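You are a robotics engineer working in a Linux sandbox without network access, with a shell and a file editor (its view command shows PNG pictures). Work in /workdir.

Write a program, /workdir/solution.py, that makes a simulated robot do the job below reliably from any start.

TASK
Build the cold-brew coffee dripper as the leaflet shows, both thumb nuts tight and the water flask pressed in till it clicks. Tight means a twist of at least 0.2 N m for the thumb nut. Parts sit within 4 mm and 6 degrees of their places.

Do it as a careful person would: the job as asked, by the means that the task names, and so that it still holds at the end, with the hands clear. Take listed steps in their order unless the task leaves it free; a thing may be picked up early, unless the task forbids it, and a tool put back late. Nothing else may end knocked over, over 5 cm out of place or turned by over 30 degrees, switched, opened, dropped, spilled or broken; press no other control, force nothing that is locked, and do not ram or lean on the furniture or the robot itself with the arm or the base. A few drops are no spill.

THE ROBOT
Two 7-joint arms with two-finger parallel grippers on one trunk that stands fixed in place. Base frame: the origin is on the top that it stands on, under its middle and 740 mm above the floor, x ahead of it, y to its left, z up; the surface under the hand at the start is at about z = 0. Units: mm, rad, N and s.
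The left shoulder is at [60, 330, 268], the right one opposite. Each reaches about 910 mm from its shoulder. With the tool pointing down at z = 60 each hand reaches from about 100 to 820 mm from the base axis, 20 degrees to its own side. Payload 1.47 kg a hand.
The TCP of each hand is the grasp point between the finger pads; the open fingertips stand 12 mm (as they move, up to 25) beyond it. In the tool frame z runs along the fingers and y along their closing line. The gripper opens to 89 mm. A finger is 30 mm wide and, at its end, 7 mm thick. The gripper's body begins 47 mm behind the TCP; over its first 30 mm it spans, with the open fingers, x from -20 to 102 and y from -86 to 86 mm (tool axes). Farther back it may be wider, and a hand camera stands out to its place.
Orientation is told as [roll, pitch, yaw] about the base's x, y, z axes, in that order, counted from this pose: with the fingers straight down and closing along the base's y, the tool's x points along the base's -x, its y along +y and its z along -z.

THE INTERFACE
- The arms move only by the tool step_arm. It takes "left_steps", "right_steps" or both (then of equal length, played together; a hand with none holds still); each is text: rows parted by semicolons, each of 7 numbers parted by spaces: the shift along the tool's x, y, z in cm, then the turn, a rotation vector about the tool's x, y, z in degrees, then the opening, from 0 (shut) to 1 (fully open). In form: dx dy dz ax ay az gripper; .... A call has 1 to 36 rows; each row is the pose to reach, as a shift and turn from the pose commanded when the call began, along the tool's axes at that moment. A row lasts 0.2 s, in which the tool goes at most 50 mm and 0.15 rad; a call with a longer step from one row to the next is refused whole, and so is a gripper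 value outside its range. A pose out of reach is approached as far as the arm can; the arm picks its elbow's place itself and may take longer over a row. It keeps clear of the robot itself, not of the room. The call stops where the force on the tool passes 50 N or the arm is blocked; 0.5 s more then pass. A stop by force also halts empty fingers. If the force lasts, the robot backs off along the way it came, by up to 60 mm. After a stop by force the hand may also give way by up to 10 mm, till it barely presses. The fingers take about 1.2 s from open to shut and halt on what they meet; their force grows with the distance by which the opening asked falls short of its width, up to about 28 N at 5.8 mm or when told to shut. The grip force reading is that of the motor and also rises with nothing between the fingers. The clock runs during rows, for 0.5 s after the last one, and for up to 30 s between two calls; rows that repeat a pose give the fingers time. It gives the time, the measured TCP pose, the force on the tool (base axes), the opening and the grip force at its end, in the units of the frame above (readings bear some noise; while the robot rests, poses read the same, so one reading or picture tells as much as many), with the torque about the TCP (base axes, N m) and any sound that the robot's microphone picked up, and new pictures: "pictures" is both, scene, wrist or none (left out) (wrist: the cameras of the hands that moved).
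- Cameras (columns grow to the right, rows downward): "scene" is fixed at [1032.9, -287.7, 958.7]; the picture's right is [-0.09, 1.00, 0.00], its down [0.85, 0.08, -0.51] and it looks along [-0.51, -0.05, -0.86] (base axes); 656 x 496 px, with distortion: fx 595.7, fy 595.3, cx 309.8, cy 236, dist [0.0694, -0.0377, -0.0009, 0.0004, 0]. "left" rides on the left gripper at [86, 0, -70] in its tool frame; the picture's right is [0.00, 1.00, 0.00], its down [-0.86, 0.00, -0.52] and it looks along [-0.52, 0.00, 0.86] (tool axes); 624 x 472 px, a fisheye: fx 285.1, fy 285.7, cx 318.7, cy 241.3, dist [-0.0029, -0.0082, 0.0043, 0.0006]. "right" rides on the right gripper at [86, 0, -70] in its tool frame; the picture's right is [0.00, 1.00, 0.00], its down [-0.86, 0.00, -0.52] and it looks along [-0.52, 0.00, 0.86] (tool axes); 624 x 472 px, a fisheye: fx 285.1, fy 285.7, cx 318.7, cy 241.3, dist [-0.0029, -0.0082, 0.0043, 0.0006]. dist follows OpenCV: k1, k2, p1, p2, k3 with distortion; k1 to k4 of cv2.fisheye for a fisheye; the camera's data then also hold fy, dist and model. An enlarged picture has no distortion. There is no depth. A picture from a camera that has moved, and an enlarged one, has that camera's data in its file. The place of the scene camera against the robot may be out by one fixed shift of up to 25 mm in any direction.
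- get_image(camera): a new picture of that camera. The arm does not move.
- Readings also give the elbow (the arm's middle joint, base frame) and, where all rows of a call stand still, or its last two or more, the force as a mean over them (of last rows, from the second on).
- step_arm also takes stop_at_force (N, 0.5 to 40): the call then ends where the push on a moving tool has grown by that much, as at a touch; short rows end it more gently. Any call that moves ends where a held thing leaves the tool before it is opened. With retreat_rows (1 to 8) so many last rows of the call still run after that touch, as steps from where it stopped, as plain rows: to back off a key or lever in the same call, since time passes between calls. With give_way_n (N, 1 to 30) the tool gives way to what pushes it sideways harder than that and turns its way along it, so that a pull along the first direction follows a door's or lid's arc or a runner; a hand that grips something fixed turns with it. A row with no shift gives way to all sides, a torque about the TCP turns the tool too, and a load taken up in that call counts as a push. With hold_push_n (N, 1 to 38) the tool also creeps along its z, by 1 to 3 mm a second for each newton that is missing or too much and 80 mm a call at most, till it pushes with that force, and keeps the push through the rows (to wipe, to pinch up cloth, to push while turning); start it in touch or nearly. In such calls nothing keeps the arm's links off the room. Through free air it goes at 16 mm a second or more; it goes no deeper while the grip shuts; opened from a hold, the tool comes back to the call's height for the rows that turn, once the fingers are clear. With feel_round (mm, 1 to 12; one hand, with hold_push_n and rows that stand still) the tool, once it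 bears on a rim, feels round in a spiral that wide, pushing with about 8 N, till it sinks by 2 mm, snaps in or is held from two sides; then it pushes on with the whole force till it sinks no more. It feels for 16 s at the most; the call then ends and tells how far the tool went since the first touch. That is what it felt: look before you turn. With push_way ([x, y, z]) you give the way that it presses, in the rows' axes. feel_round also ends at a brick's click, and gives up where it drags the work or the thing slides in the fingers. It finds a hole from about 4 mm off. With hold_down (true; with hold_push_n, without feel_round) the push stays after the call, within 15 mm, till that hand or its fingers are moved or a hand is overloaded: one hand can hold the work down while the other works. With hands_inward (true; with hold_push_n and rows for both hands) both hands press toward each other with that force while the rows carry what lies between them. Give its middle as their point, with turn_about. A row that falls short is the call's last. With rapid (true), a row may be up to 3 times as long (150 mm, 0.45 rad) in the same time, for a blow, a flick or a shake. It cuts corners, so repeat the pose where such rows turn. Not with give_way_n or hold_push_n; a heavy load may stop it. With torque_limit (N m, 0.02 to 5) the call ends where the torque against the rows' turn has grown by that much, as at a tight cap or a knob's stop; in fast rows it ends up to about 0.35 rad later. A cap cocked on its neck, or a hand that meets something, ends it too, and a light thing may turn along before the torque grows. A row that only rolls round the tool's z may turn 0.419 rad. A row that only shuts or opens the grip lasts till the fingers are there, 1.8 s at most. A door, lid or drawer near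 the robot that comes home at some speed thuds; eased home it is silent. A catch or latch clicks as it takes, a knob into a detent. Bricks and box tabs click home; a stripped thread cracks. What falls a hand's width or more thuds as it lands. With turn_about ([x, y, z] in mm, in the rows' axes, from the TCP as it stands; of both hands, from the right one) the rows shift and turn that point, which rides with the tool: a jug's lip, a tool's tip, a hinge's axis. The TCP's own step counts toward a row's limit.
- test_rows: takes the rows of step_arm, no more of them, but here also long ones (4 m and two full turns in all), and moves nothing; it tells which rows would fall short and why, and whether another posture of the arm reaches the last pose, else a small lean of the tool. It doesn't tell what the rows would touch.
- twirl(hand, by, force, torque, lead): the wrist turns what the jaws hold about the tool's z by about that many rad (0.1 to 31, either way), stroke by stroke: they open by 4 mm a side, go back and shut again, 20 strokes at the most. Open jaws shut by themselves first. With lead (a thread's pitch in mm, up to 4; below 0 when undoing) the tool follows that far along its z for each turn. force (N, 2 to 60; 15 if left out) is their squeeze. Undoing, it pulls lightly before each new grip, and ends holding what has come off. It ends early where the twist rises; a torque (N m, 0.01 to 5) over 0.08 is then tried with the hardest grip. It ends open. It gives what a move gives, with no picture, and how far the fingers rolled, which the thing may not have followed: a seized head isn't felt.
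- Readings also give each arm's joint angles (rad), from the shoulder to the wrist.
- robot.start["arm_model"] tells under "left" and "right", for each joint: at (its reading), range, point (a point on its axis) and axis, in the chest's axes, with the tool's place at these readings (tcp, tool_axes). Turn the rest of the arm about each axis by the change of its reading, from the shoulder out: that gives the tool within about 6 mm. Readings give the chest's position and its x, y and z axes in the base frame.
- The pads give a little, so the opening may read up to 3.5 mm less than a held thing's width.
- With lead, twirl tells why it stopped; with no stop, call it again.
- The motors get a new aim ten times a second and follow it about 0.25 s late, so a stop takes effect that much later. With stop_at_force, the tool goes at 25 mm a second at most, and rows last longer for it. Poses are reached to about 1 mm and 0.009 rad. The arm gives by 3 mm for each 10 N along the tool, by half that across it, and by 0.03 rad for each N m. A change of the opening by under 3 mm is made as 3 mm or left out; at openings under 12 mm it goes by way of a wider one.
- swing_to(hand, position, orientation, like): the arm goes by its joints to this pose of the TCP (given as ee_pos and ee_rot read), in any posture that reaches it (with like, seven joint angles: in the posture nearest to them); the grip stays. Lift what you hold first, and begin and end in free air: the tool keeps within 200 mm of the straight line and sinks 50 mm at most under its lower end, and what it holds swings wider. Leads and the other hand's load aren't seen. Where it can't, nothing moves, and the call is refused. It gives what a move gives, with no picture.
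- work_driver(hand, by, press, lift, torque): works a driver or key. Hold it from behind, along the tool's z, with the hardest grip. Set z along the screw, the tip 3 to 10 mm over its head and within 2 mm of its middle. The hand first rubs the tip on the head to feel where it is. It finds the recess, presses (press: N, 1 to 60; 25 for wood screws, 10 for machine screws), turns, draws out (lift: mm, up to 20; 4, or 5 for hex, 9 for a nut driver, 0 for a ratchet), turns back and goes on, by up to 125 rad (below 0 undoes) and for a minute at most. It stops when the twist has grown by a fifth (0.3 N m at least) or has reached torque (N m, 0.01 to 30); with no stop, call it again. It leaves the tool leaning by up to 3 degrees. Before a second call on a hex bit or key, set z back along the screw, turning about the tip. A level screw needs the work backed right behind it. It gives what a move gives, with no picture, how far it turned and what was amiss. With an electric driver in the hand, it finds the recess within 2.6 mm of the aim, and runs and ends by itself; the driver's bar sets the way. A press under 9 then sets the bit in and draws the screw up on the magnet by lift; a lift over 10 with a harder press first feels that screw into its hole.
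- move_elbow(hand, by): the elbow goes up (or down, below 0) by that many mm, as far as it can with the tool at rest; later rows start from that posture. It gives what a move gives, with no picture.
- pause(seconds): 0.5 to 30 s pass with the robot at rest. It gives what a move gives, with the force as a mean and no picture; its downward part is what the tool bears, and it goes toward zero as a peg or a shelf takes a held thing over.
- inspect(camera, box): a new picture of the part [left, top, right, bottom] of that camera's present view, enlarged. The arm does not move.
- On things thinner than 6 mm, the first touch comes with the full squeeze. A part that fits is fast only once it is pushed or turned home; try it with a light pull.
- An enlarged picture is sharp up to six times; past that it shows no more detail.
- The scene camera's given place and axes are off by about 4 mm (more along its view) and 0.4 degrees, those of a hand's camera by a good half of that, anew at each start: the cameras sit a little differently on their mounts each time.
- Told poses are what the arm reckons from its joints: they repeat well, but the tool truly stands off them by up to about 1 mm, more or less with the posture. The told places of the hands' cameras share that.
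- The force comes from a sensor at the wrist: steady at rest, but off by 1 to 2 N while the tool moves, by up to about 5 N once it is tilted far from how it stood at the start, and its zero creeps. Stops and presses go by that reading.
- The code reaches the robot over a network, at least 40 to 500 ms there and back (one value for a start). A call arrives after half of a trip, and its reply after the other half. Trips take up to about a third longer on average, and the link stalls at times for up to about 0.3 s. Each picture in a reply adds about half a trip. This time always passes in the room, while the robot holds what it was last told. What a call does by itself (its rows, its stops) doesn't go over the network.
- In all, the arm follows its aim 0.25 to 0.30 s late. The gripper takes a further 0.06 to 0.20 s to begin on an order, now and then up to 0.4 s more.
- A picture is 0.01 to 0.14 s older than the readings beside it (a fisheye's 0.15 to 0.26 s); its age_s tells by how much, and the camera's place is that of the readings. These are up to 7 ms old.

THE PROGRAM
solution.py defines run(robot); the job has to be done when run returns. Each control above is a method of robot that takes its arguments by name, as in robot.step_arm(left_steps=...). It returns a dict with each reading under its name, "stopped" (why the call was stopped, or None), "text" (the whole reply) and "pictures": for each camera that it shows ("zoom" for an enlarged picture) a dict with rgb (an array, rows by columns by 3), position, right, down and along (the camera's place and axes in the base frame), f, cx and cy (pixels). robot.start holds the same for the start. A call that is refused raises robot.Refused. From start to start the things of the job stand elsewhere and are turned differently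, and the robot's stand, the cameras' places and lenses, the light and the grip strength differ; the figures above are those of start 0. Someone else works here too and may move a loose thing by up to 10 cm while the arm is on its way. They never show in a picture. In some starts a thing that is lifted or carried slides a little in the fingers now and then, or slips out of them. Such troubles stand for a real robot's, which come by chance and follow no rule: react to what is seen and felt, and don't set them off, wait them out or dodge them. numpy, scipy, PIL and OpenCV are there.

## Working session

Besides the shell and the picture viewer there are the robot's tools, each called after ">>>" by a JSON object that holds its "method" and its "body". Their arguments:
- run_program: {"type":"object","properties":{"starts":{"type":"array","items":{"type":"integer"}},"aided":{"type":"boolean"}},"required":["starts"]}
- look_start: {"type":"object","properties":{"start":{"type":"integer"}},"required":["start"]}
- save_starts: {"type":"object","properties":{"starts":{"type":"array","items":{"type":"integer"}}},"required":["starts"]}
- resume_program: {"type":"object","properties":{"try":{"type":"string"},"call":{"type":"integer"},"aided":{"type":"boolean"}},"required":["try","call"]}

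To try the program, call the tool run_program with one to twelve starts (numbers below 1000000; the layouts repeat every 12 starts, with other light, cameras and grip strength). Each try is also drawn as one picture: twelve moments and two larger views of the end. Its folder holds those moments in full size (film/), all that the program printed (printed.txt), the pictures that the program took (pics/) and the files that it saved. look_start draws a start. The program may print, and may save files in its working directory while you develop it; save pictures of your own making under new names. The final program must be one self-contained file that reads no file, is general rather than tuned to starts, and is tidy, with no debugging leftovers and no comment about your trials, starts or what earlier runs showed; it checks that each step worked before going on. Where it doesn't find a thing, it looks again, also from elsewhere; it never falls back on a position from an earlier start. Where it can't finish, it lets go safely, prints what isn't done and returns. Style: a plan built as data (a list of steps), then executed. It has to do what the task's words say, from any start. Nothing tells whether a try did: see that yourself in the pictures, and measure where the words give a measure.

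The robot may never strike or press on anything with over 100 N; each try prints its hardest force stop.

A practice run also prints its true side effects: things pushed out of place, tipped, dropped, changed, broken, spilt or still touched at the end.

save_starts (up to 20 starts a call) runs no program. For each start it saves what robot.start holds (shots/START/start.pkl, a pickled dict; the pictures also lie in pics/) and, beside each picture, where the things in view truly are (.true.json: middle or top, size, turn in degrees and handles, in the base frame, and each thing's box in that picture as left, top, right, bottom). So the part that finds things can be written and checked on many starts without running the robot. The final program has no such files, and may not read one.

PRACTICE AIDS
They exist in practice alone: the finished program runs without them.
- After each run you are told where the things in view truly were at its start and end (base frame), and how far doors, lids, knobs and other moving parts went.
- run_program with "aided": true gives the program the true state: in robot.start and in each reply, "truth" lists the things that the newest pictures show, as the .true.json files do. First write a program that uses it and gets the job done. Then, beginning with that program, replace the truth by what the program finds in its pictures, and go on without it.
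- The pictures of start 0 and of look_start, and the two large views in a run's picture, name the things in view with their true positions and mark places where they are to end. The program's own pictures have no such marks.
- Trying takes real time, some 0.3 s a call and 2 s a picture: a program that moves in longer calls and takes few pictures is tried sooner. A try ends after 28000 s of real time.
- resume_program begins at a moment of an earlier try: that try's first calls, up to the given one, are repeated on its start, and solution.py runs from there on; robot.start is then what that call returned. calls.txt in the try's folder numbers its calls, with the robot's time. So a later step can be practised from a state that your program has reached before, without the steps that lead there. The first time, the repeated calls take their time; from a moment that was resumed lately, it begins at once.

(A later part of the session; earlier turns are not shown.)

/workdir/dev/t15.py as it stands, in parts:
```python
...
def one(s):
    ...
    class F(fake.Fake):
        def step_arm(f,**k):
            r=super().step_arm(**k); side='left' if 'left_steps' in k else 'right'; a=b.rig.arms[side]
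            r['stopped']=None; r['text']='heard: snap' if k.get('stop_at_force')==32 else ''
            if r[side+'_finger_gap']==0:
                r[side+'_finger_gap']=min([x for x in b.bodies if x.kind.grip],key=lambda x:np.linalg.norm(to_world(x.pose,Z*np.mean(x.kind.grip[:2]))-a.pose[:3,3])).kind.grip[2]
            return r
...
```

>>> {"method": "run_program", "body": {"starts": [32,34,35,41,37,50,57,48]}}

```text
start 32: the program ran to its end; ended at 3674 s after 1804 calls; force stops 0; side effects: none; picture: runs/022_start32/film.png
truly, at the start (base frame, mm): stepped post middle [438.0, -184.0, 27.0], turned 53.0 degrees; stepped post middle [484.0, -138.0, 27.0], turned 53.0 degrees; small carafe middle [178.0, -286.0, 45.0], turned -22.0 degrees; wide shelf middle [509.0, -396.0, 24.0], turned -135.0 degrees; grounds glass middle [234.0, -169.0, 46.0], turned 165.0 degrees; drip sieve middle [130.0, 48.0, 27.0], turned 14.0 degrees; narrow shelf middle [587.0, -474.0, 24.0], turned -135.0 degrees; drip valve middle [83.0, -175.0, 23.0], turned 176.0 degrees; flask lid middle [212.0, 96.0, 26.0], turned 147.0 degrees; thumb nut middle [507.0, -81.0, 11.0], turned 122.0 degrees; thumb nut middle [767.0, -332.0, 8.0], turned 25.0 degrees; water flask middle [250.0, 9.0, 40.0], turned -169.0 degrees; dripper leaflet middle [368.0, -650.0, 133.0], turned 144.0 degrees; dripper parts board middle [396.0, -226.0, 20.0], turned 135.0 degrees; dripper plinth middle [354.0, -269.0, 30.0], turned 135.0 degrees
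truly, at the end (base frame, mm): stepped post middle [282.0, -361.0, 77.0], turned -98.0 degrees; stepped post middle [431.0, -359.0, 88.0], turned -98.0 degrees; small carafe middle [354.0, -267.0, 84.0], turned 87.0 degrees; wide shelf middle [356.0, -356.0, 85.0], turned -179.0 degrees; grounds glass middle [355.0, -340.0, 94.0], turned -171.0 degrees; drip sieve middle [354.0, -312.0, 106.0], turned 84.0 degrees; narrow shelf middle [352.0, -275.0, 142.0], turned 1.0 degrees; drip valve middle [83.0, -175.0, 23.0], turned 176.0 degrees; flask lid middle [212.0, 96.0, 26.0], turned 147.0 degrees; thumb nut middle [425.0, -264.0, 155.0], turned 142.0 degrees; thumb nut middle [276.0, -265.0, 144.0], turned 46.0 degrees; water flask middle [350.0, -60.0, 40.0], turned 52.0 degrees; filter jug middle [-10.0, -915.0, 235.0], turned -135.0 degrees; dripper leaflet middle [368.0, -650.0, 133.0], turned 144.0 degrees
set in the carafe: the right hand was held up
set in the carafe: the right hand was held up
set in the carafe: the right hand was held up
set in the carafe: the carafe doesn't go in
set in the carafe: the carafe didn't stay where it was put
set in the carafe: the right hand was held up
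tighten the second nut: the second nut doesn't sit right
set in the second nut: the second nut doesn't go in
set in the second nut: the thumb nut didn't stay where it was put
set in the second nut: can't find the thumb nut
set in the second nut: can't find the thumb nut
set in the second nut: can't find the thumb nut
set in the second nut: the thumb nut can't be gripped where it seems to be
set in the second nut: the plinth isn't where it seemed
set in the second nut: can't find the thumb nut
Not done: set in the second nut; tighten the second nut; make sure that the first nut is still tight; set in the valve; set in the flask; press the flask in; set in the lid

start 34: the program ran to its end; ended at 1787 s after 611 calls; force stops 0; side effects: none; picture: runs/022_start34/film.png
truly, at the start (base frame, mm): stepped post middle [438.0, -184.0, 27.0], turned 58.0 degrees; stepped post middle [484.0, -138.0, 27.0], turned 58.0 degrees; small carafe middle [210.0, -170.0, 50.0], turned -126.0 degrees; wide shelf middle [509.0, -396.0, 24.0], turned -135.0 degrees; grounds glass middle [331.0, 0.0, 46.0], turned -36.0 degrees; drip sieve middle [172.0, 92.0, 27.0], turned -72.0 degrees; narrow shelf middle [587.0, -474.0, 24.0], turned -135.0 degrees; drip valve middle [330.0, 96.0, 23.0], turned -34.0 degrees; flask lid middle [163.0, -252.0, 22.0], turned 40.0 degrees; thumb nut middle [673.0, -348.0, 19.0], turned -8.0 degrees; thumb nut middle [722.0, -411.0, 19.0], turned 24.0 degrees; water flask middle [117.0, -101.0, 40.0], turned 134.0 degrees; dripper leaflet middle [343.0, -680.0, 133.0], turned 135.0 degrees; dripper parts board middle [396.0, -226.0, 20.0], turned 135.0 degrees; dripper plinth middle [354.0, -269.0, 30.0], turned 135.0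 degrees
truly, at the end (base frame, mm): stepped post middle [301.0, -216.0, 142.0], turned -136.0 degrees; stepped post middle [407.0, -321.0, 142.0], turned -136.0 degrees; small carafe middle [353.0, -269.0, 84.0], turned -153.0 degrees; wide shelf middle [354.0, -268.0, 146.0], turned 135.0 degrees; grounds glass middle [354.0, -268.0, 164.0], turned -81.0 degrees; drip sieve middle [356.0, -267.0, 194.0], turned 19.0 degrees; narrow shelf middle [355.0, -268.0, 246.0], turned -45.0 degrees; drip valve middle [355.0, -269.0, 246.0], turned 45.0 degrees; flask lid middle [355.0, -268.0, 348.0], turned 117.0 degrees; thumb nut middle [407.0, -321.0, 259.0], turned -5.0 degrees; thumb nut middle [301.0, -216.0, 259.0], turned 44.0 degrees; water flask middle [355.0, -269.0, 298.0], turned 107.0 degrees; dripper leaflet middle [343.0, -680.0, 133.0], turned 135.0 degrees; filter jug middle [-10.0, -915.0, 235.0], turned -135.0 degrees
set in the lid: the right hand was held up
set in the lid: the right hand was held up
set in the lid: the right hand was held up
set in the lid: the right arm finds no way
set in the lid: the right hand was held up
set in the lid: the right arm finds no way
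The dripper is built.

start 35: the program ran to its end; ended at 1362 s after 592 calls; force stops 0; side effects: none; picture: runs/022_start35/film.png
truly, at the start (base frame, mm): stepped post middle [438.0, -184.0, 27.0], turned 56.0 degrees; stepped post middle [484.0, -138.0, 27.0], turned 56.0 degrees; small carafe middle [105.0, -212.0, 45.0], turned 21.0 degrees; wide shelf middle [509.0, -396.0, 24.0], turned -135.0 degrees; grounds glass middle [279.0, -110.0, 46.0], turned -125.0 degrees; drip sieve middle [368.0, 11.0, 31.0], turned 165.0 degrees; narrow shelf middle [587.0, -474.0, 24.0], turned -135.0 degrees; drip valve middle [135.0, 67.0, 17.0], turned 49.0 degrees; flask lid middle [79.0, -106.0, 26.0], turned -17.0 degrees; thumb nut middle [693.0, -492.0, 8.0], turned -125.0 degrees; thumb nut middle [620.0, -567.0, 8.0], turned -145.0 degrees; water flask middle [191.0, -309.0, 32.0], turned -149.0 degrees; dripper leaflet middle [349.0, -678.0, 133.0], turned 147.0 degrees; dripper parts board middle [396.0, -226.0, 20.0], turned 135.0 degrees; dripper plinth middle [354.0, -269.0, 30.0], turned 135.0 degrees
truly, at the end (base frame, mm): stepped post middle [407.0, -322.0, 142.0], turned -137.0 degrees; stepped post middle [300.0, -216.0, 142.0], turned -136.0 degrees; small carafe middle [352.0, -269.0, 84.0], turned -7.0 degrees; wide shelf middle [354.0, -269.0, 146.0], turned 135.0 degrees; grounds glass middle [355.0, -268.0, 164.0], turned -153.0 degrees; drip sieve middle [356.0, -267.0, 194.0], turned 137.0 degrees; narrow shelf middle [354.0, -269.0, 246.0], turned -45.0 degrees; drip valve middle [354.0, -268.0, 246.0], turned 131.0 degrees; flask lid middle [353.0, -268.0, 348.0], turned 88.0 degrees; thumb nut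 middle [300.0, -215.0, 259.0], turned -104.0 degrees; thumb nut middle [407.0, -322.0, 259.0], turned -123.0 degrees; water flask middle [354.0, -268.0, 298.0], turned -130.0 degrees; filter jug middle [-10.0, -915.0, 235.0], turned -135.0 degrees; dripper leaflet middle [349.0, -678.0, 133.0], turned 147.0 degrees
The dripper is built.

start 41: the program ran to its end; ended at 815 s after 327 calls; force stops 0; side effects: none; picture: runs/022_start41/film.png
truly, at the start (base frame, mm): stepped post middle [438.0, -184.0, 27.0], turned 48.0 degrees; stepped post middle [484.0, -138.0, 27.0], turned 48.0 degrees; small carafe middle [190.0, -343.0, 28.0], turned -36.0 degrees; wide shelf middle [509.0, -396.0, 24.0], turned -135.0 degrees; grounds glass middle [284.0, -90.0, 46.0], turned 23.0 degrees; drip sieve middle [160.0, 96.0, 25.0], turned -120.0 degrees; narrow shelf middle [587.0, -474.0, 24.0], turned -135.0 degrees; drip valve middle [204.0, 48.0, 28.0], turned 110.0 degrees; flask lid middle [88.0, -186.0, 21.0], turned -43.0 degrees; thumb nut middle [474.0, -68.0, 19.0], turned 70.0 degrees; thumb nut middle [343.0, -407.0, 19.0], turned -152.0 degrees; water flask middle [134.0, 13.0, 40.0], turned 144.0 degrees; dripper parts board middle [396.0, -226.0, 20.0], turned 135.0 degrees; dripper plinth middle [354.0, -269.0, 30.0], turned 135.0 degrees; dripper leaflet middle [355.0, -697.0, 133.0], turned 121.0 degrees
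truly, at the end (base frame, mm): stepped post middle [407.0, -322.0, 142.0], turned -134.0 degrees; stepped post middle [301.0, -216.0, 142.0], turned -134.0 degrees; small carafe middle [190.0, -343.0, 28.0], turned -36.0 degrees; wide shelf middle [509.0, -396.0, 24.0], turned -135.0 degrees; grounds glass middle [284.0, -90.0, 46.0], turned 23.0 degrees; drip sieve middle [160.0, 96.0, 25.0], turned -120.0 degrees; narrow shelf middle [587.0, -474.0, 24.0], turned -135.0 degrees; drip valve middle [204.0, 48.0, 28.0], turned 110.0 degrees; flask lid middle [88.0, -186.0, 21.0], turned -43.0 degrees; thumb nut middle [474.0, -68.0, 19.0], turned 70.0 degrees; thumb nut middle [343.0, -407.0, 19.0], turned -152.0 degrees; water flask middle [131.0, 15.0, 40.0], turned 145.0 degrees; water filter funnel middle [-28.0, -933.0, 339.0], turned -135.0 degrees; filter jug middle [-10.0, -915.0, 235.0], turned -135.0 degrees; dripper leaflet middle [355.0, -697.0, 133.0], turned 121.0 degrees
set in the carafe: the right hand was held up
set in the carafe: the right hand was held up
set in the carafe: the right hand was held up
set in the carafe: the right hand was held up
set in the carafe: the right arm finds no way
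set in the carafe: the right arm finds no way
set in the carafe: the right hand was held up
set in the carafe: the right arm finds no way
Not done: set in the carafe; set in the wide shelf; set in the grounds glass; set in the sieve; set in the narrow shelf; set in the first nut; tighten the first nut; set in the second nut; tighten the second nut; make sure that the first nut is still tight; set in the valve; set in the flask; press the flask in; set in the lid

start 37: the program ran to its end; ended at 1418 s after 612 calls; force stops 0; side effects: none; picture: runs/022_start37/film.png
truly, at the start (base frame, mm): stepped post middle [438.0, -184.0, 27.0], turned 51.0 degrees; stepped post middle [484.0, -138.0, 27.0], turned 51.0 degrees; small carafe middle [127.0, -230.0, 45.0], turned -125.0 degrees; wide shelf middle [509.0, -396.0, 24.0], turned -135.0 degrees; grounds glass middle [262.0, -85.0, 46.0], turned 135.0 degrees; drip sieve middle [185.0, -153.0, 31.0], turned -174.0 degrees; narrow shelf middle [587.0, -474.0, 24.0], turned -135.0 degrees; drip valve middle [246.0, 11.0, 34.0], turned -59.0 degrees; flask lid middle [113.0, -85.0, 26.0], turned 135.0 degrees; thumb nut middle [450.0, -20.0, 8.0], turned 45.0 degrees; thumb nut middle [629.0, -232.0, 19.0], turned 2.0 degrees; water flask middle [328.0, -30.0, 40.0], turned 175.0 degrees; dripper leaflet middle [402.0, -713.0, 133.0], turned 140.0 degrees; dripper parts board middle [396.0, -226.0, 20.0], turned 135.0 degrees; dripper plinth middle [354.0, -269.0, 30.0], turned 135.0 degrees
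truly, at the end (base frame, mm): stepped post middle [301.0, -216.0, 142.0], turned -137.0 degrees; stepped post middle [407.0, -321.0, 142.0], turned -138.0 degrees; small carafe middle [352.0, -269.0, 84.0], turned -153.0 degrees; wide shelf middle [354.0, -269.0, 146.0], turned 135.0 degrees; grounds glass middle [355.0, -269.0, 164.0], turned 105.0 degrees; drip sieve middle [356.0, -268.0, 194.0], turned -159.0 degrees; narrow shelf middle [354.0, -269.0, 246.0], turned -44.0 degrees; drip valve middle [354.0, -268.0, 246.0], turned -104.0 degrees; flask lid middle [354.0, -268.0, 348.0], turned 75.0 degrees; thumb nut middle [406.0, -321.0, 259.0], turned -12.0 degrees; thumb nut middle [301.0, -215.0, 259.0], turned -9.0 degrees; water flask middle [354.0, -268.0, 298.0], turned 10.0 degrees; water filter funnel middle [-28.0, -933.0, 339.0], turned -135.0 degrees; filter jug middle [-10.0, -915.0, 235.0], turned -135.0 degrees; dripper leaflet middle [402.0, -713.0, 133.0], turned 140.0 degrees
set in the first nut: the thumb nut slipped out of the fingers
The dripper is built.

start 50: the program ran to its end; ended at 1501 s after 627 calls; force stops 0; side effects: none; picture: runs/022_start50/film.png
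truly, at the start (base frame, mm): stepped post middle [438.0, -184.0, 27.0], turned 52.0 degrees; stepped post middle [484.0, -138.0, 27.0], turned 52.0 degrees; small carafe middle [83.0, -130.0, 50.0], turned 120.0 degrees; wide shelf middle [509.0, -396.0, 24.0], turned -135.0 degrees; grounds glass middle [203.0, 93.0, 46.0], turned 11.0 degrees; drip sieve middle [456.0, -25.0, 27.0], turned -176.0 degrees; narrow shelf middle [587.0, -474.0, 24.0], turned -135.0 degrees; drip valve middle [356.0, 86.0, 17.0], turned 23.0 degrees; flask lid middle [149.0, -45.0, 26.0], turned 82.0 degrees; thumb nut middle [371.0, -424.0, 19.0], turned -159.0 degrees; thumb nut middle [718.0, -283.0, 8.0], turned -159.0 degrees; water flask middle [178.0, -292.0, 32.0], turned -112.0 degrees; dripper parts board middle [396.0, -226.0, 20.0], turned 135.0 degrees; dripper plinth middle [354.0, -269.0, 30.0], turned 135.0 degrees; dripper leaflet middle [388.0, -686.0, 133.0], turned 137.0 degrees
truly, at the end (base frame, mm): stepped post middle [407.0, -322.0, 142.0], turned -137.0 degrees; stepped post middle [301.0, -216.0, 142.0], turned -137.0 degrees; small carafe middle [353.0, -268.0, 84.0], turned 155.0 degrees; wide shelf middle [354.0, -268.0, 146.0], turned 135.0 degrees; grounds glass middle [354.0, -269.0, 164.0], turned -64.0 degrees; drip sieve middle [355.0, -268.0, 194.0], turned 172.0 degrees; narrow shelf middle [354.0, -269.0, 246.0], turned -44.0 degrees; drip valve middle [354.0, -269.0, 246.0], turned -111.0 degrees; flask lid middle [354.0, -269.0, 348.0], turned 37.0 degrees; thumb nut middle [407.0, -322.0, 259.0], turned -152.0 degrees; thumb nut middle [301.0, -216.0, 259.0], turned -155.0 degrees; water flask middle [354.0, -269.0, 298.0], turned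 179.0 degrees; water filter funnel middle [-28.0, -933.0, 339.0], turned -135.0 degrees; filter jug middle [-10.0, -915.0, 235.0], turned -135.0 degrees; dripper leaflet middle [388.0, -686.0, 133.0], turned 137.0 degrees
set in the flask: the right hand was held up
set in the flask: the right hand was held up
set in the flask: the right hand was held up
set in the flask: the right hand was held up
set in the flask: the right hand was held up
set in the flask: the right hand was held up
set in the flask: the right hand was held up
The dripper is built.

start 57: the program ran to its end; ended at 1848 s after 731 calls; force stops 0; side effects: none; picture: runs/022_start57/film.png
truly, at the start (base frame, mm): stepped post middle [438.0, -184.0, 27.0], turned 55.0 degrees; stepped post middle [484.0, -138.0, 27.0], turned 55.0 degrees; small carafe middle [137.0, -255.0, 42.0], turned -99.0 degrees; wide shelf middle [509.0, -396.0, 24.0], turned -135.0 degrees; grounds glass middle [157.0, 156.0, 28.0], turned 46.0 degrees; drip sieve middle [340.0, 29.0, 31.0], turned 12.0 degrees; narrow shelf middle [587.0, -474.0, 24.0], turned -135.0 degrees; drip valve middle [255.0, 9.0, 34.0], turned -139.0 degrees; flask lid middle [78.0, -183.0, 20.0], turned -169.0 degrees; thumb nut middle [774.0, -427.0, 8.0], turned 11.0 degrees; thumb nut middle [607.0, -149.0, 8.0], turned 83.0 degrees; water flask middle [306.0, -76.0, 40.0], turned -53.0 degrees; dripper plinth middle [354.0, -269.0, 30.0], turned 135.0 degrees; dripper parts board middle [396.0, -226.0, 20.0], turned 135.0 degrees; dripper leaflet middle [348.0, -666.0, 133.0], turned 140.0 degrees
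truly, at the end (base frame, mm): stepped post middle [301.0, -216.0, 142.0], turned -137.0 degrees; stepped post middle [407.0, -322.0, 142.0], turned -137.0 degrees; small carafe middle [355.0, -269.0, 84.0], turned -112.0 degrees; wide shelf middle [354.0, -269.0, 146.0], turned 135.0 degrees; grounds glass middle [354.0, -268.0, 164.0], turned -133.0 degrees; drip sieve middle [355.0, -266.0, 194.0], turned -27.0 degrees; narrow shelf middle [355.0, -268.0, 246.0], turned -45.0 degrees; drip valve middle [355.0, -269.0, 246.0], turned -169.0 degrees; flask lid middle [355.0, -269.0, 348.0], turned -127.0 degrees; thumb nut middle [301.0, -216.0, 259.0], turned 23.0 degrees; thumb nut middle [407.0, -322.0, 259.0], turned 173.0 degrees; water flask middle [355.0, -269.0, 298.0], turned 94.0 degrees; dripper leaflet middle [348.0, -666.0, 133.0], turned 140.0 degrees; filter jug middle [-10.0, -915.0, 235.0], turned -135.0 degrees
set in the lid: the right hand was held up
set in the lid: the right hand was held up
set in the lid: the right hand was held up
The dripper is built.

start 48: the program ran to its end; ended at 1555 s after 550 calls; force stops 0; side effects: none; picture: runs/022_start48/film.png
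truly, at the start (base frame, mm): stepped post middle [438.0, -184.0, 27.0], turned 51.0 degrees; stepped post middle [484.0, -138.0, 27.0], turned 51.0 degrees; small carafe middle [196.0, -309.0, 44.0], turned 161.0 degrees; wide shelf middle [509.0, -396.0, 24.0], turned -135.0 degrees; grounds glass middle [225.0, -95.0, 46.0], turned 175.0 degrees; drip sieve middle [378.0, 0.0, 31.0], turned -56.0 degrees; narrow shelf middle [587.0, -474.0, 24.0], turned -135.0 degrees; drip valve middle [170.0, -218.0, 34.0], turned -98.0 degrees; flask lid middle [77.0, -112.0, 26.0], turned 15.0 degrees; thumb nut middle [709.0, -375.0, 19.0], turned -100.0 degrees; thumb nut middle [697.0, -249.0, 8.0], turned 62.0 degrees; water flask middle [200.0, 70.0, 40.0], turned -165.0 degrees; dripper leaflet middle [377.0, -683.0, 133.0], turned 137.0 degrees; dripper parts board middle [396.0, -226.0, 20.0], turned 135.0 degrees; dripper plinth middle [354.0, -269.0, 30.0], turned 135.0 degrees
truly, at the end (base frame, mm): stepped post middle [300.0, -215.0, 142.0], turned -135.0 degrees; stepped post middle [407.0, -322.0, 142.0], turned -136.0 degrees; small carafe middle [355.0, -270.0, 84.0], turned -121.0 degrees; wide shelf middle [354.0, -268.0, 146.0], turned 135.0 degrees; grounds glass middle [354.0, -268.0, 164.0], turned 130.0 degrees; drip sieve middle [356.0, -267.0, 194.0], turned -85.0 degrees; narrow shelf middle [354.0, -269.0, 246.0], turned -45.0 degrees; drip valve middle [354.0, -269.0, 246.0], turned 7.0 degrees; flask lid middle [354.0, -268.0, 348.0], turned -91.0 degrees; thumb nut middle [407.0, -322.0, 259.0], turned -108.0 degrees; thumb nut middle [300.0, -215.0, 259.0], turned 53.0 degrees; water flask middle [354.0, -269.0, 298.0], turned 4.0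 degrees; filter jug middle [-10.0, -915.0, 235.0], turned -135.0 degrees; dripper leaflet middle [377.0, -683.0, 133.0], turned 137.0 degrees
The dripper is built.
```

```bash
cd /workdir; for s in 41 50 34 57 32; do echo "### $s"; grep -B2 "SETBACK the right hand was held" runs/022_start$s/log.txt | grep -v "^--\|SETBACK" | sed "s/'right_steps': //; s/stop_at_force/saf/" | cut -c1-210; done; ls runs/022_start41; head -c 600 runs/022_start41/calls.txt
```

```text
### 41
   [274] t594 step_arm r {4, 'saf': 6} -> [176.9, -392.8, 75.0] F[2.9, 0.2, 0.4] g74.1  
   [275] t596 step_arm r {2, 'saf': 6} -> [178.6, -389.6, 73.0] F[2.8, 0.0, 0.4] g74.1  
   [281] t609 step_arm r {4, 'saf': 6} -> [163.0, -405.6, 65.6] F[3.5, -0.3, 0.6] g62.7  
   [282] t610 step_arm r {3, 'saf': 6} -> [163.3, -405.1, 65.3] F[3.8, -0.2, 0.4] g62.7  
   [292] t636 step_arm r {3, 'saf': 6} -> [188.6, -375.3, 76.0] F[1.4, -0.1, -0.2] g84.0  
   [293] t637 step_arm r {1, 'saf': 6} -> [188.6, -375.5, 76.2] F[1.6, -0.1, -0.1] g84.0  
   [301] t667 step_arm r {4, 'saf': 6} -> [172.8, -400.4, 78.9] F[3.1, -0.2, 0.1] g74.1  
   [302] t668 step_arm r {3, 'saf': 6} -> [172.8, -400.5, 79.0] F[2.9, -0.3, 0.1] g74.1  
   [314] t771 step_arm r {9, 'saf': 6} -> [196.5, -340.4, 57.8] F[0.2, -0.2, -0.2] g84.0  
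   [315] t772 step_arm r {4, 'saf': 6} -> [196.6, -340.4, 57.9] F[0.3, -0.2, -0.1] g84.0  
### 50
   [498] t1274 step_arm r {9, 'saf': 6} -> [159.0, -245.4, 78.9] F[-1.3, -0.1, -0.8] g83.6  
   [499] t1275 step_arm r {7, 'saf': 6} -> [159.1, -245.3, 78.9] F[-1.3, 0.1, -0.9] g83.6  
   [510] t1296 step_arm r {9, 'saf': 6} -> [159.6, -250.5, 71.8] F[-1.2, 0.2, -0.7] g66.4  
   [511] t1297 step_arm r {7, 'saf': 6} -> [159.6, -250.4, 71.8] F[-1.1, 0.4, -0.7] g66.4  
   [519] t1311 step_arm r {9, 'saf': 6} -> [157.6, -255.3, 60.6] F[-0.8, 0.1, -1.3] g66.4  
   [520] t1312 step_arm r {2, 'saf': 6} -> [157.6, -255.0, 60.7] F[-0.9, 0.1, -1.2] g66.4  
   [529] t1327 step_arm r {9, 'saf': 6} -> [151.4, -238.1, 81.8] F[-1.6, 0.6, -0.9] g83.6  
   [530] t1328 step_arm r {9, 'saf': 6} -> [151.4, -238.1, 81.8] F[-1.6, 0.7, -1.0] g83.6  
   [536] t1340 step_arm r {4, 'saf': 6} -> [148.4, -239.5, 89.9] F[-1.2, 0.2, -0.9] g73.6  
   [537] t1341 step_arm r {1, 'saf': 6} -> [148.4, -239.2, 90.1] F[-1.1, 0.0, -1.0] g73.6  
   [546] t1362 step_arm r {9, 'saf': 6} -> [150.9, -237.2, 81.8] F[-0.8, 0.5, -0.7] g83.6  
   [547] t1363 step_arm r {9, 'saf': 6} -> [150.9, -237.2, 81.8] F[-0.7, 0.5, -0.7] g83.6  
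   [555] t1379 step_arm r {9, 'saf': 6} -> [165.3, -250.5, 76.7] F[-0.8, 0.6, -0.7] g83.6  
   [556] t1380 step_arm r {7, 'saf': 6} -> [165.4, -250.3, 76.8] F[-0.7, 0.5, -0.8] g83.6  
### 34
  fit#146 track lid | 0.88 p1.2 [ 0.  -0.   0.1] [-0.  0.  0.]
   [538] t1568 step_arm r {9, 'saf': 6} -> [163.7, -246.6, 50.2] F[-0.7, 0.2, 1.0] g45.5 stopped in row 9 (right hand): the force on the tool changed by as much as was asked 
  fit#148 track lid | 0.88 p1.2 [-0.1  0.2 -0.2] [-0.  0.  0.]
   [546] t1595 step_arm r {9, 'saf': 6} -> [159.3, -245.4, 49.7] F[-0.6, -0.3, 1.3] g45.5 stopped in row 9 (right hand): the force on the tool changed by as much as was asked 
  fit#150 track lid | 0.88 p1.2 [ 0.3  0.1 -0.3] [-0. -0. -0.]
   [554] t1622 step_arm r {9, 'saf': 6} -> [155.9, -244.1, 49.0] F[-1.0, -0.3, 0.9] g45.5 stopped in row 9 (right hand): the force on the tool changed by as much as was asked 
  fit#152 track lid | 0.85 p1.2 [0.1 0.1 0.1] [-0.1 -0.  -0. ]
   [562] t1667 step_arm r {9, 'saf': 6} -> [152.5, -244.7, 48.2] F[-1.5, 0.5, 0.6] g45.5 stopped in row 9 (right hand): the force on the tool changed by as much as was asked 
### 57
  fit#172 track lid | 0.90 p1.2 [-0.2 -0.1 -0.1] [-0. -0. -0.]
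   [685] t1744 step_arm r {9, 'saf': 6} -> [78.1, -179.0, 47.1] F[-0.6, 0.7, -0.8] g46.0 stopped in row 9 (right hand): the force on the tool changed by as much as was asked 
  fit#174 track lid | 0.90 p1.2 [0.1 0.1 0. ] [ 0. -0. -0.]
   [693] t1765 step_arm r {9, 'saf': 6} -> [83.6, -177.5, 48.4] F[-0.5, 0.3, 0.3] g46.0 stopped in row 9 (right hand): the force on the tool changed by as much as was asked 
  fit#176 track lid | 0.90 p1.2 [ 0.1  0.2 -0.4] [-0.  0.  0.]
   [701] t1786 step_arm r {9, 'saf': 6} -> [86.8, -180.8, 48.0] F[-0.6, 0.1, 1.2] g46.0 stopped in row 9 (right hand): the force on the tool changed by as much as was asked 
### 32
   [220] t439 step_arm r {9, 'saf': 6} -> [185.1, -292.4, 50.0] F[0.1, 0.8, 0.7] g83.6  
   [221] t440 step_arm r {2, 'saf': 6} -> [185.2, -292.4, 50.1] F[0.2, 0.9, 0.7] g83.6  
   [230] t451 step_arm r {10, 'saf': 6} -> [192.5, -308.1, 63.9] F[0.3, 0.8, 0.7] g83.6  
   [231] t452 step_arm r {7, 'saf': 6} -> [192.7, -308.2, 63.9] F[0.3, 0.9, 0.8] g83.6  
   [241] t472 step_arm r {9, 'saf': 6} -> [173.9, -263.2, 70.1] F[0.0, 0.0, 0.1] g83.6  
   [242] t473 step_arm r {8, 'saf': 6} -> [173.8, -263.2, 70.1] F[-0.1, 0.2, 0.2] g83.6  
  fit#63 track carafe | 0.83 p1.2 [ 0.2 -0.4 -0.1] [ 0.9 -0.4  0. ]
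   [327] t606 step_arm r {9, 'saf': 6} -> [470.7, -166.4, 73.7] F[0.1, -0.7, -0.3] g84.0 stopped in row 3 (right hand): the force on the tool changed by as much as was asked 
calls.txt
film
film.png
fits.pkl
log.txt
pics
printed.txt
solution.py
views.pkl
1 2.8 s step_arm
2 5.8 s swing_to
3 9.2 s swing_to
4 10.5 s pause
5 10.8 s get_image
6 14.8 s swing_to
7 16.0 s pause
8 16.3 s get_image
9 18.6 s swing_to
10 19.8 s pause
11 20.0 s get_image
12 22.4 s swing_to
13 23.6 s pause
14 23.9 s get_image
15 32.3 s swing_to
16 33.6 s pause
17 33.8 s inspect
18 36.0 s swing_to
19 37.2 s pause
20 37.5 s inspect
21 43.0 s swing_to
22 44.2 s pause
23 44.5 s inspect
24 47.3 s swing_to
25 48.6 s pause
26 48.9 s inspect
27 51.3 s swing_to
28 52.5 s pause
29 52.8 s inspect
30 56.5 s swing_to
31 57.7 s pause
32 58.0 s get_image
33 59.9 s swing_to
34 61.2 s pause
```

```bash
cd /workdir; ./lg 022_start32 "xxx" 230 | awk '/===== set in the second nut/{p=1} p' | head -75 | tail -62
```

```text
   miss [  0.05  -0.81 -30.68] h 59.68 turn 0.13
   [545] t1175 step_arm r {7, 'saf': 5} -> [409.7, -320.7, 313.4] F[-0.2, 0.6, -0.8] g26.8  
  fit#137 track_held thumb nut | 0.89 p0.3 [ 0.  -0.  -0.1] [-0.  0.  0.]
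  fit#138 track_dripper plinth | 0.84 p0.5 [-0.1  0.2 -0.3] [ 0. -0.  0.]
   miss [  0.71   1.31 -10.56] h 29.56 turn 0.15
   [548] t1178 step_arm r {3, 'saf': 5} -> [410.0, -320.5, 302.2] F[-0.1, 0.5, -0.9] g26.8  
  fit#139 track_held thumb nut | 0.89 p0.3 [ 0.   0.  -0.1] [0. 0. 0.]
  fit#140 track_dripper plinth | 0.85 p0.2 [-0.2 -0.1  0.1] [-0. -0.  0.]
   miss [ 0.01 -0.16 -1.59] h 18.59 turn 0.17
   [551] t1180 step_arm r {1, 'saf': 5} -> [410.1, -320.4, 300.8] F[-0.1, 0.5, -0.9] g26.8  
   [552] t1183 step_arm r {21, 'saf': 5} -> [410.8, -320.6, 292.7] F[-0.2, 0.5, 0.1] g26.8 row 10 TOUCH 
   stop at 8.89 [-0.2  0.5  0.1]
===== tighten the second nut
   [553] t1249 twirl r {'by': 31, 'force': 15, 'torque': 0.3, 'lead': 1.25} -> [409.5, -319.2, 289.0] F[0.3, 0.5, -0.4] g41.2  ['fingers rolled: 18.85', 'strokes: 7']
   [554] t1311 twirl r {'by': 31, 'force': 15, 'torque': 0.3, 'lead': 1.25} -> [409.8, -318.0, 286.9] F[0.0, 0.5, -0.3] g41.2  ['fingers rolled: 16.755', 'strokes: 6']
   [555] t1336 twirl r {'by': 31, 'force': 15, 'torque': 0.3, 'lead': 1.25} -> [409.9, -318.6, 286.2] F[0.4, 0.7, -0.2] g41.2 the twist at the wrist rose to the torque asked for ['fingers rolled: 2.409', 'strokes: 3']
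   [556] t1338 step_arm r {1} -> [409.9, -318.6, 286.1] F[0.4, 0.7, -0.4] g53.2  
   [557] t1340 step_arm r {6, 'saf': 8} -> [409.8, -318.8, 346.3] F[-0.1, 0.4, -0.4] g53.2  
  fit#141 track_dripper plinth | 0.93 p1.2 [-0.4 -0.5 -0.4] [ 0.1  0.1 -0.5]
  fit#142 track thumb nut | 0.90 p1.2 [-2.8 -1.3  1.4] [-0.4  0.   0. ]
   seated? [-2.74 -2.91  1.76] 0.44
   [560] t1344 step_arm r {1} -> [410.0, -318.9, 346.4] F[0.4, 0.6, -0.5] g88.8  
   [561] t1345 swing_to r {} -> [397.0, -336.3, 372.3] F[0.5, 0.3, -0.2] g88.8  
   [564] t1351 swing_to r {} -> [396.9, -307.0, 372.3] F[0.0, 0.1, -0.7] g88.8  
  fit#143 examine thumb nut | 0.90 p3 [ 0.   0.5 -0.6] [-0.   0.1 -0. ]
   alikes [0.85 0.51]
  fit#144 track_dripper plinth | 0.95 p1.2 [-0.3  0.1  0.4] [-0.1 -0.1 -0.1]
   seated? [-3.58 -4.66  0.73] 0.46
SETBACK the second nut doesn't sit right 
===== set in the second nut
   seated? [-3.58 -4.66 -8.27] 0.46
   [567] t1355 step_arm r {1} -> [396.9, -307.3, 372.2] F[0.0, 0.0, -0.5] g52.8  
   [568] t1357 swing_to r {} -> [407.7, -320.8, 342.1] F[0.2, 0.6, 0.0] g52.8  
  fit#145 track thumb nut | 0.90 p1.2 [0.6 1.  0.6] [-0.1  0.3 -0. ]
   [571] t1360 step_arm r {3, 'saf': 6} -> [407.7, -319.9, 317.5] F[0.2, 0.9, -0.1] g52.8  
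  fit#146 track thumb nut | 0.89 p1.2 [-0.2  0.3  0. ] [ 0.  -0.1  0. ]
   [574] t1363 step_arm r {9, 'saf': 6} -> [408.0, -319.5, 282.8] F[0.3, 0.4, -0.4] g52.8  
   [575] t1365 step_arm r {1} -> [408.0, -319.5, 282.7] F[-0.1, 0.3, -0.3] g27.2  
   [576] t1368 step_arm r {6, 'saf': 15} -> [407.5, -320.0, 342.7] F[0.1, 0.4, -4.7] g27.2  
  fit#147 track_held thumb nut | 0.73 p7 [ 1.2 -0.3 -1.7] [  1.  -35.3   0.1]
SETBACK the second nut doesn't go in 
===== set in the second nut
   [579] t1371 step_arm r {1} -> [407.6, -320.0, 342.4] F[0.2, 0.5, -4.7] g27.2  
   [580] t1373 swing_to r {} -> [418.4, -324.7, 341.6] F[0.2, 0.8, -4.4] g27.2  
  fit#148 track_held thumb nut | 0.83 p12 [-1.5  0.3 -2.3] [-0.2 -3.5  0. ]
   [583] t1379 step_arm r {7, 'saf': 5} -> [419.8, -326.1, 293.8] F[0.0, 0.9, -3.7] g27.2 row 7 TOUCH 
   [584] t1380 step_arm r {19, 'saf': 5} -> [420.1, -326.6, 293.5] F[0.0, 0.7, -3.0] g27.2 row 6 TOUCH 
   [585] t1382 step_arm r {1} -> [420.2, -326.8, 293.5] F[0.3, 0.7, -0.3] g53.2  
   [586] t1385 step_arm r {6, 'saf': 8} -> [450.5, -343.3, 342.1] F[0.2, 1.0, -0.4] g53.2  
  fit#149 track thumb nut | 0.42 p7 [-14.3  -4.1   0. ] [ 2.8 -3.4  2.3]
SETBACK the thumb nut didn't stay where it was put 
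===== set in the second nut
   [589] t1388 step_arm r {1} -> [450.2, -343.1, 342.2] F[0.2, 0.7, -0.5] g88.8  
   [590] t1394 swing_to r {} -> [397.2, -334.3, 383.3] F[0.9, 0.2, -0.4] g88.8  
   [593] t1401 swing_to r {} -> [397.3, -304.9, 383.3] F[-0.1, 0.3, -0.7] g88.8  
  fit#150 examine thumb nut | 0.23 p3 [-8.2 -4.6 10.1] [-10.2  13.3  -0.2]
   alikes [ 0.03 -0.  ]
  fit#151 examine thumb nut | 0.24 p3 [-0.5  0.9  0.4] [ 1.9  1.5 -2. ]
   [596] t1406 swing_to r {} -> [466.2, -261.9, 239.6] F[0.3, 0.7, -0.6] g88.8  
   [599] t1409 swing_to r {} -> [508.2, -273.9, 243.2] F[-0.1, 0.3, -1.0] g88.8  
   [600] t1411 swing_to r {} -> [329.2, -241.4, 279.6] F[0.2, 0.0, -0.9] g88.8  
   [603] t1413 swing_to r {} -> [337.0, -234.3, 340.3] F[0.3, -0.1, -1.0] g88.8  
```

```bash
cd /workdir; ls; wc -l src/*
```

```text
build.sh
dev
lg
pics
runs
shots
solution.py
src
start0
tt.py
    15 src/00_head.py
   314 src/10_geometry.py
   120 src/20_parts.py
   216 src/30_vision.py
   251 src/33_finding.py
   166 src/40_arm.py
   422 src/50_planning.py
   188 src/60_rig.py
   331 src/70_scout.py
   452 src/80_work.py
    30 src/90_plan.py
  2505 total
```

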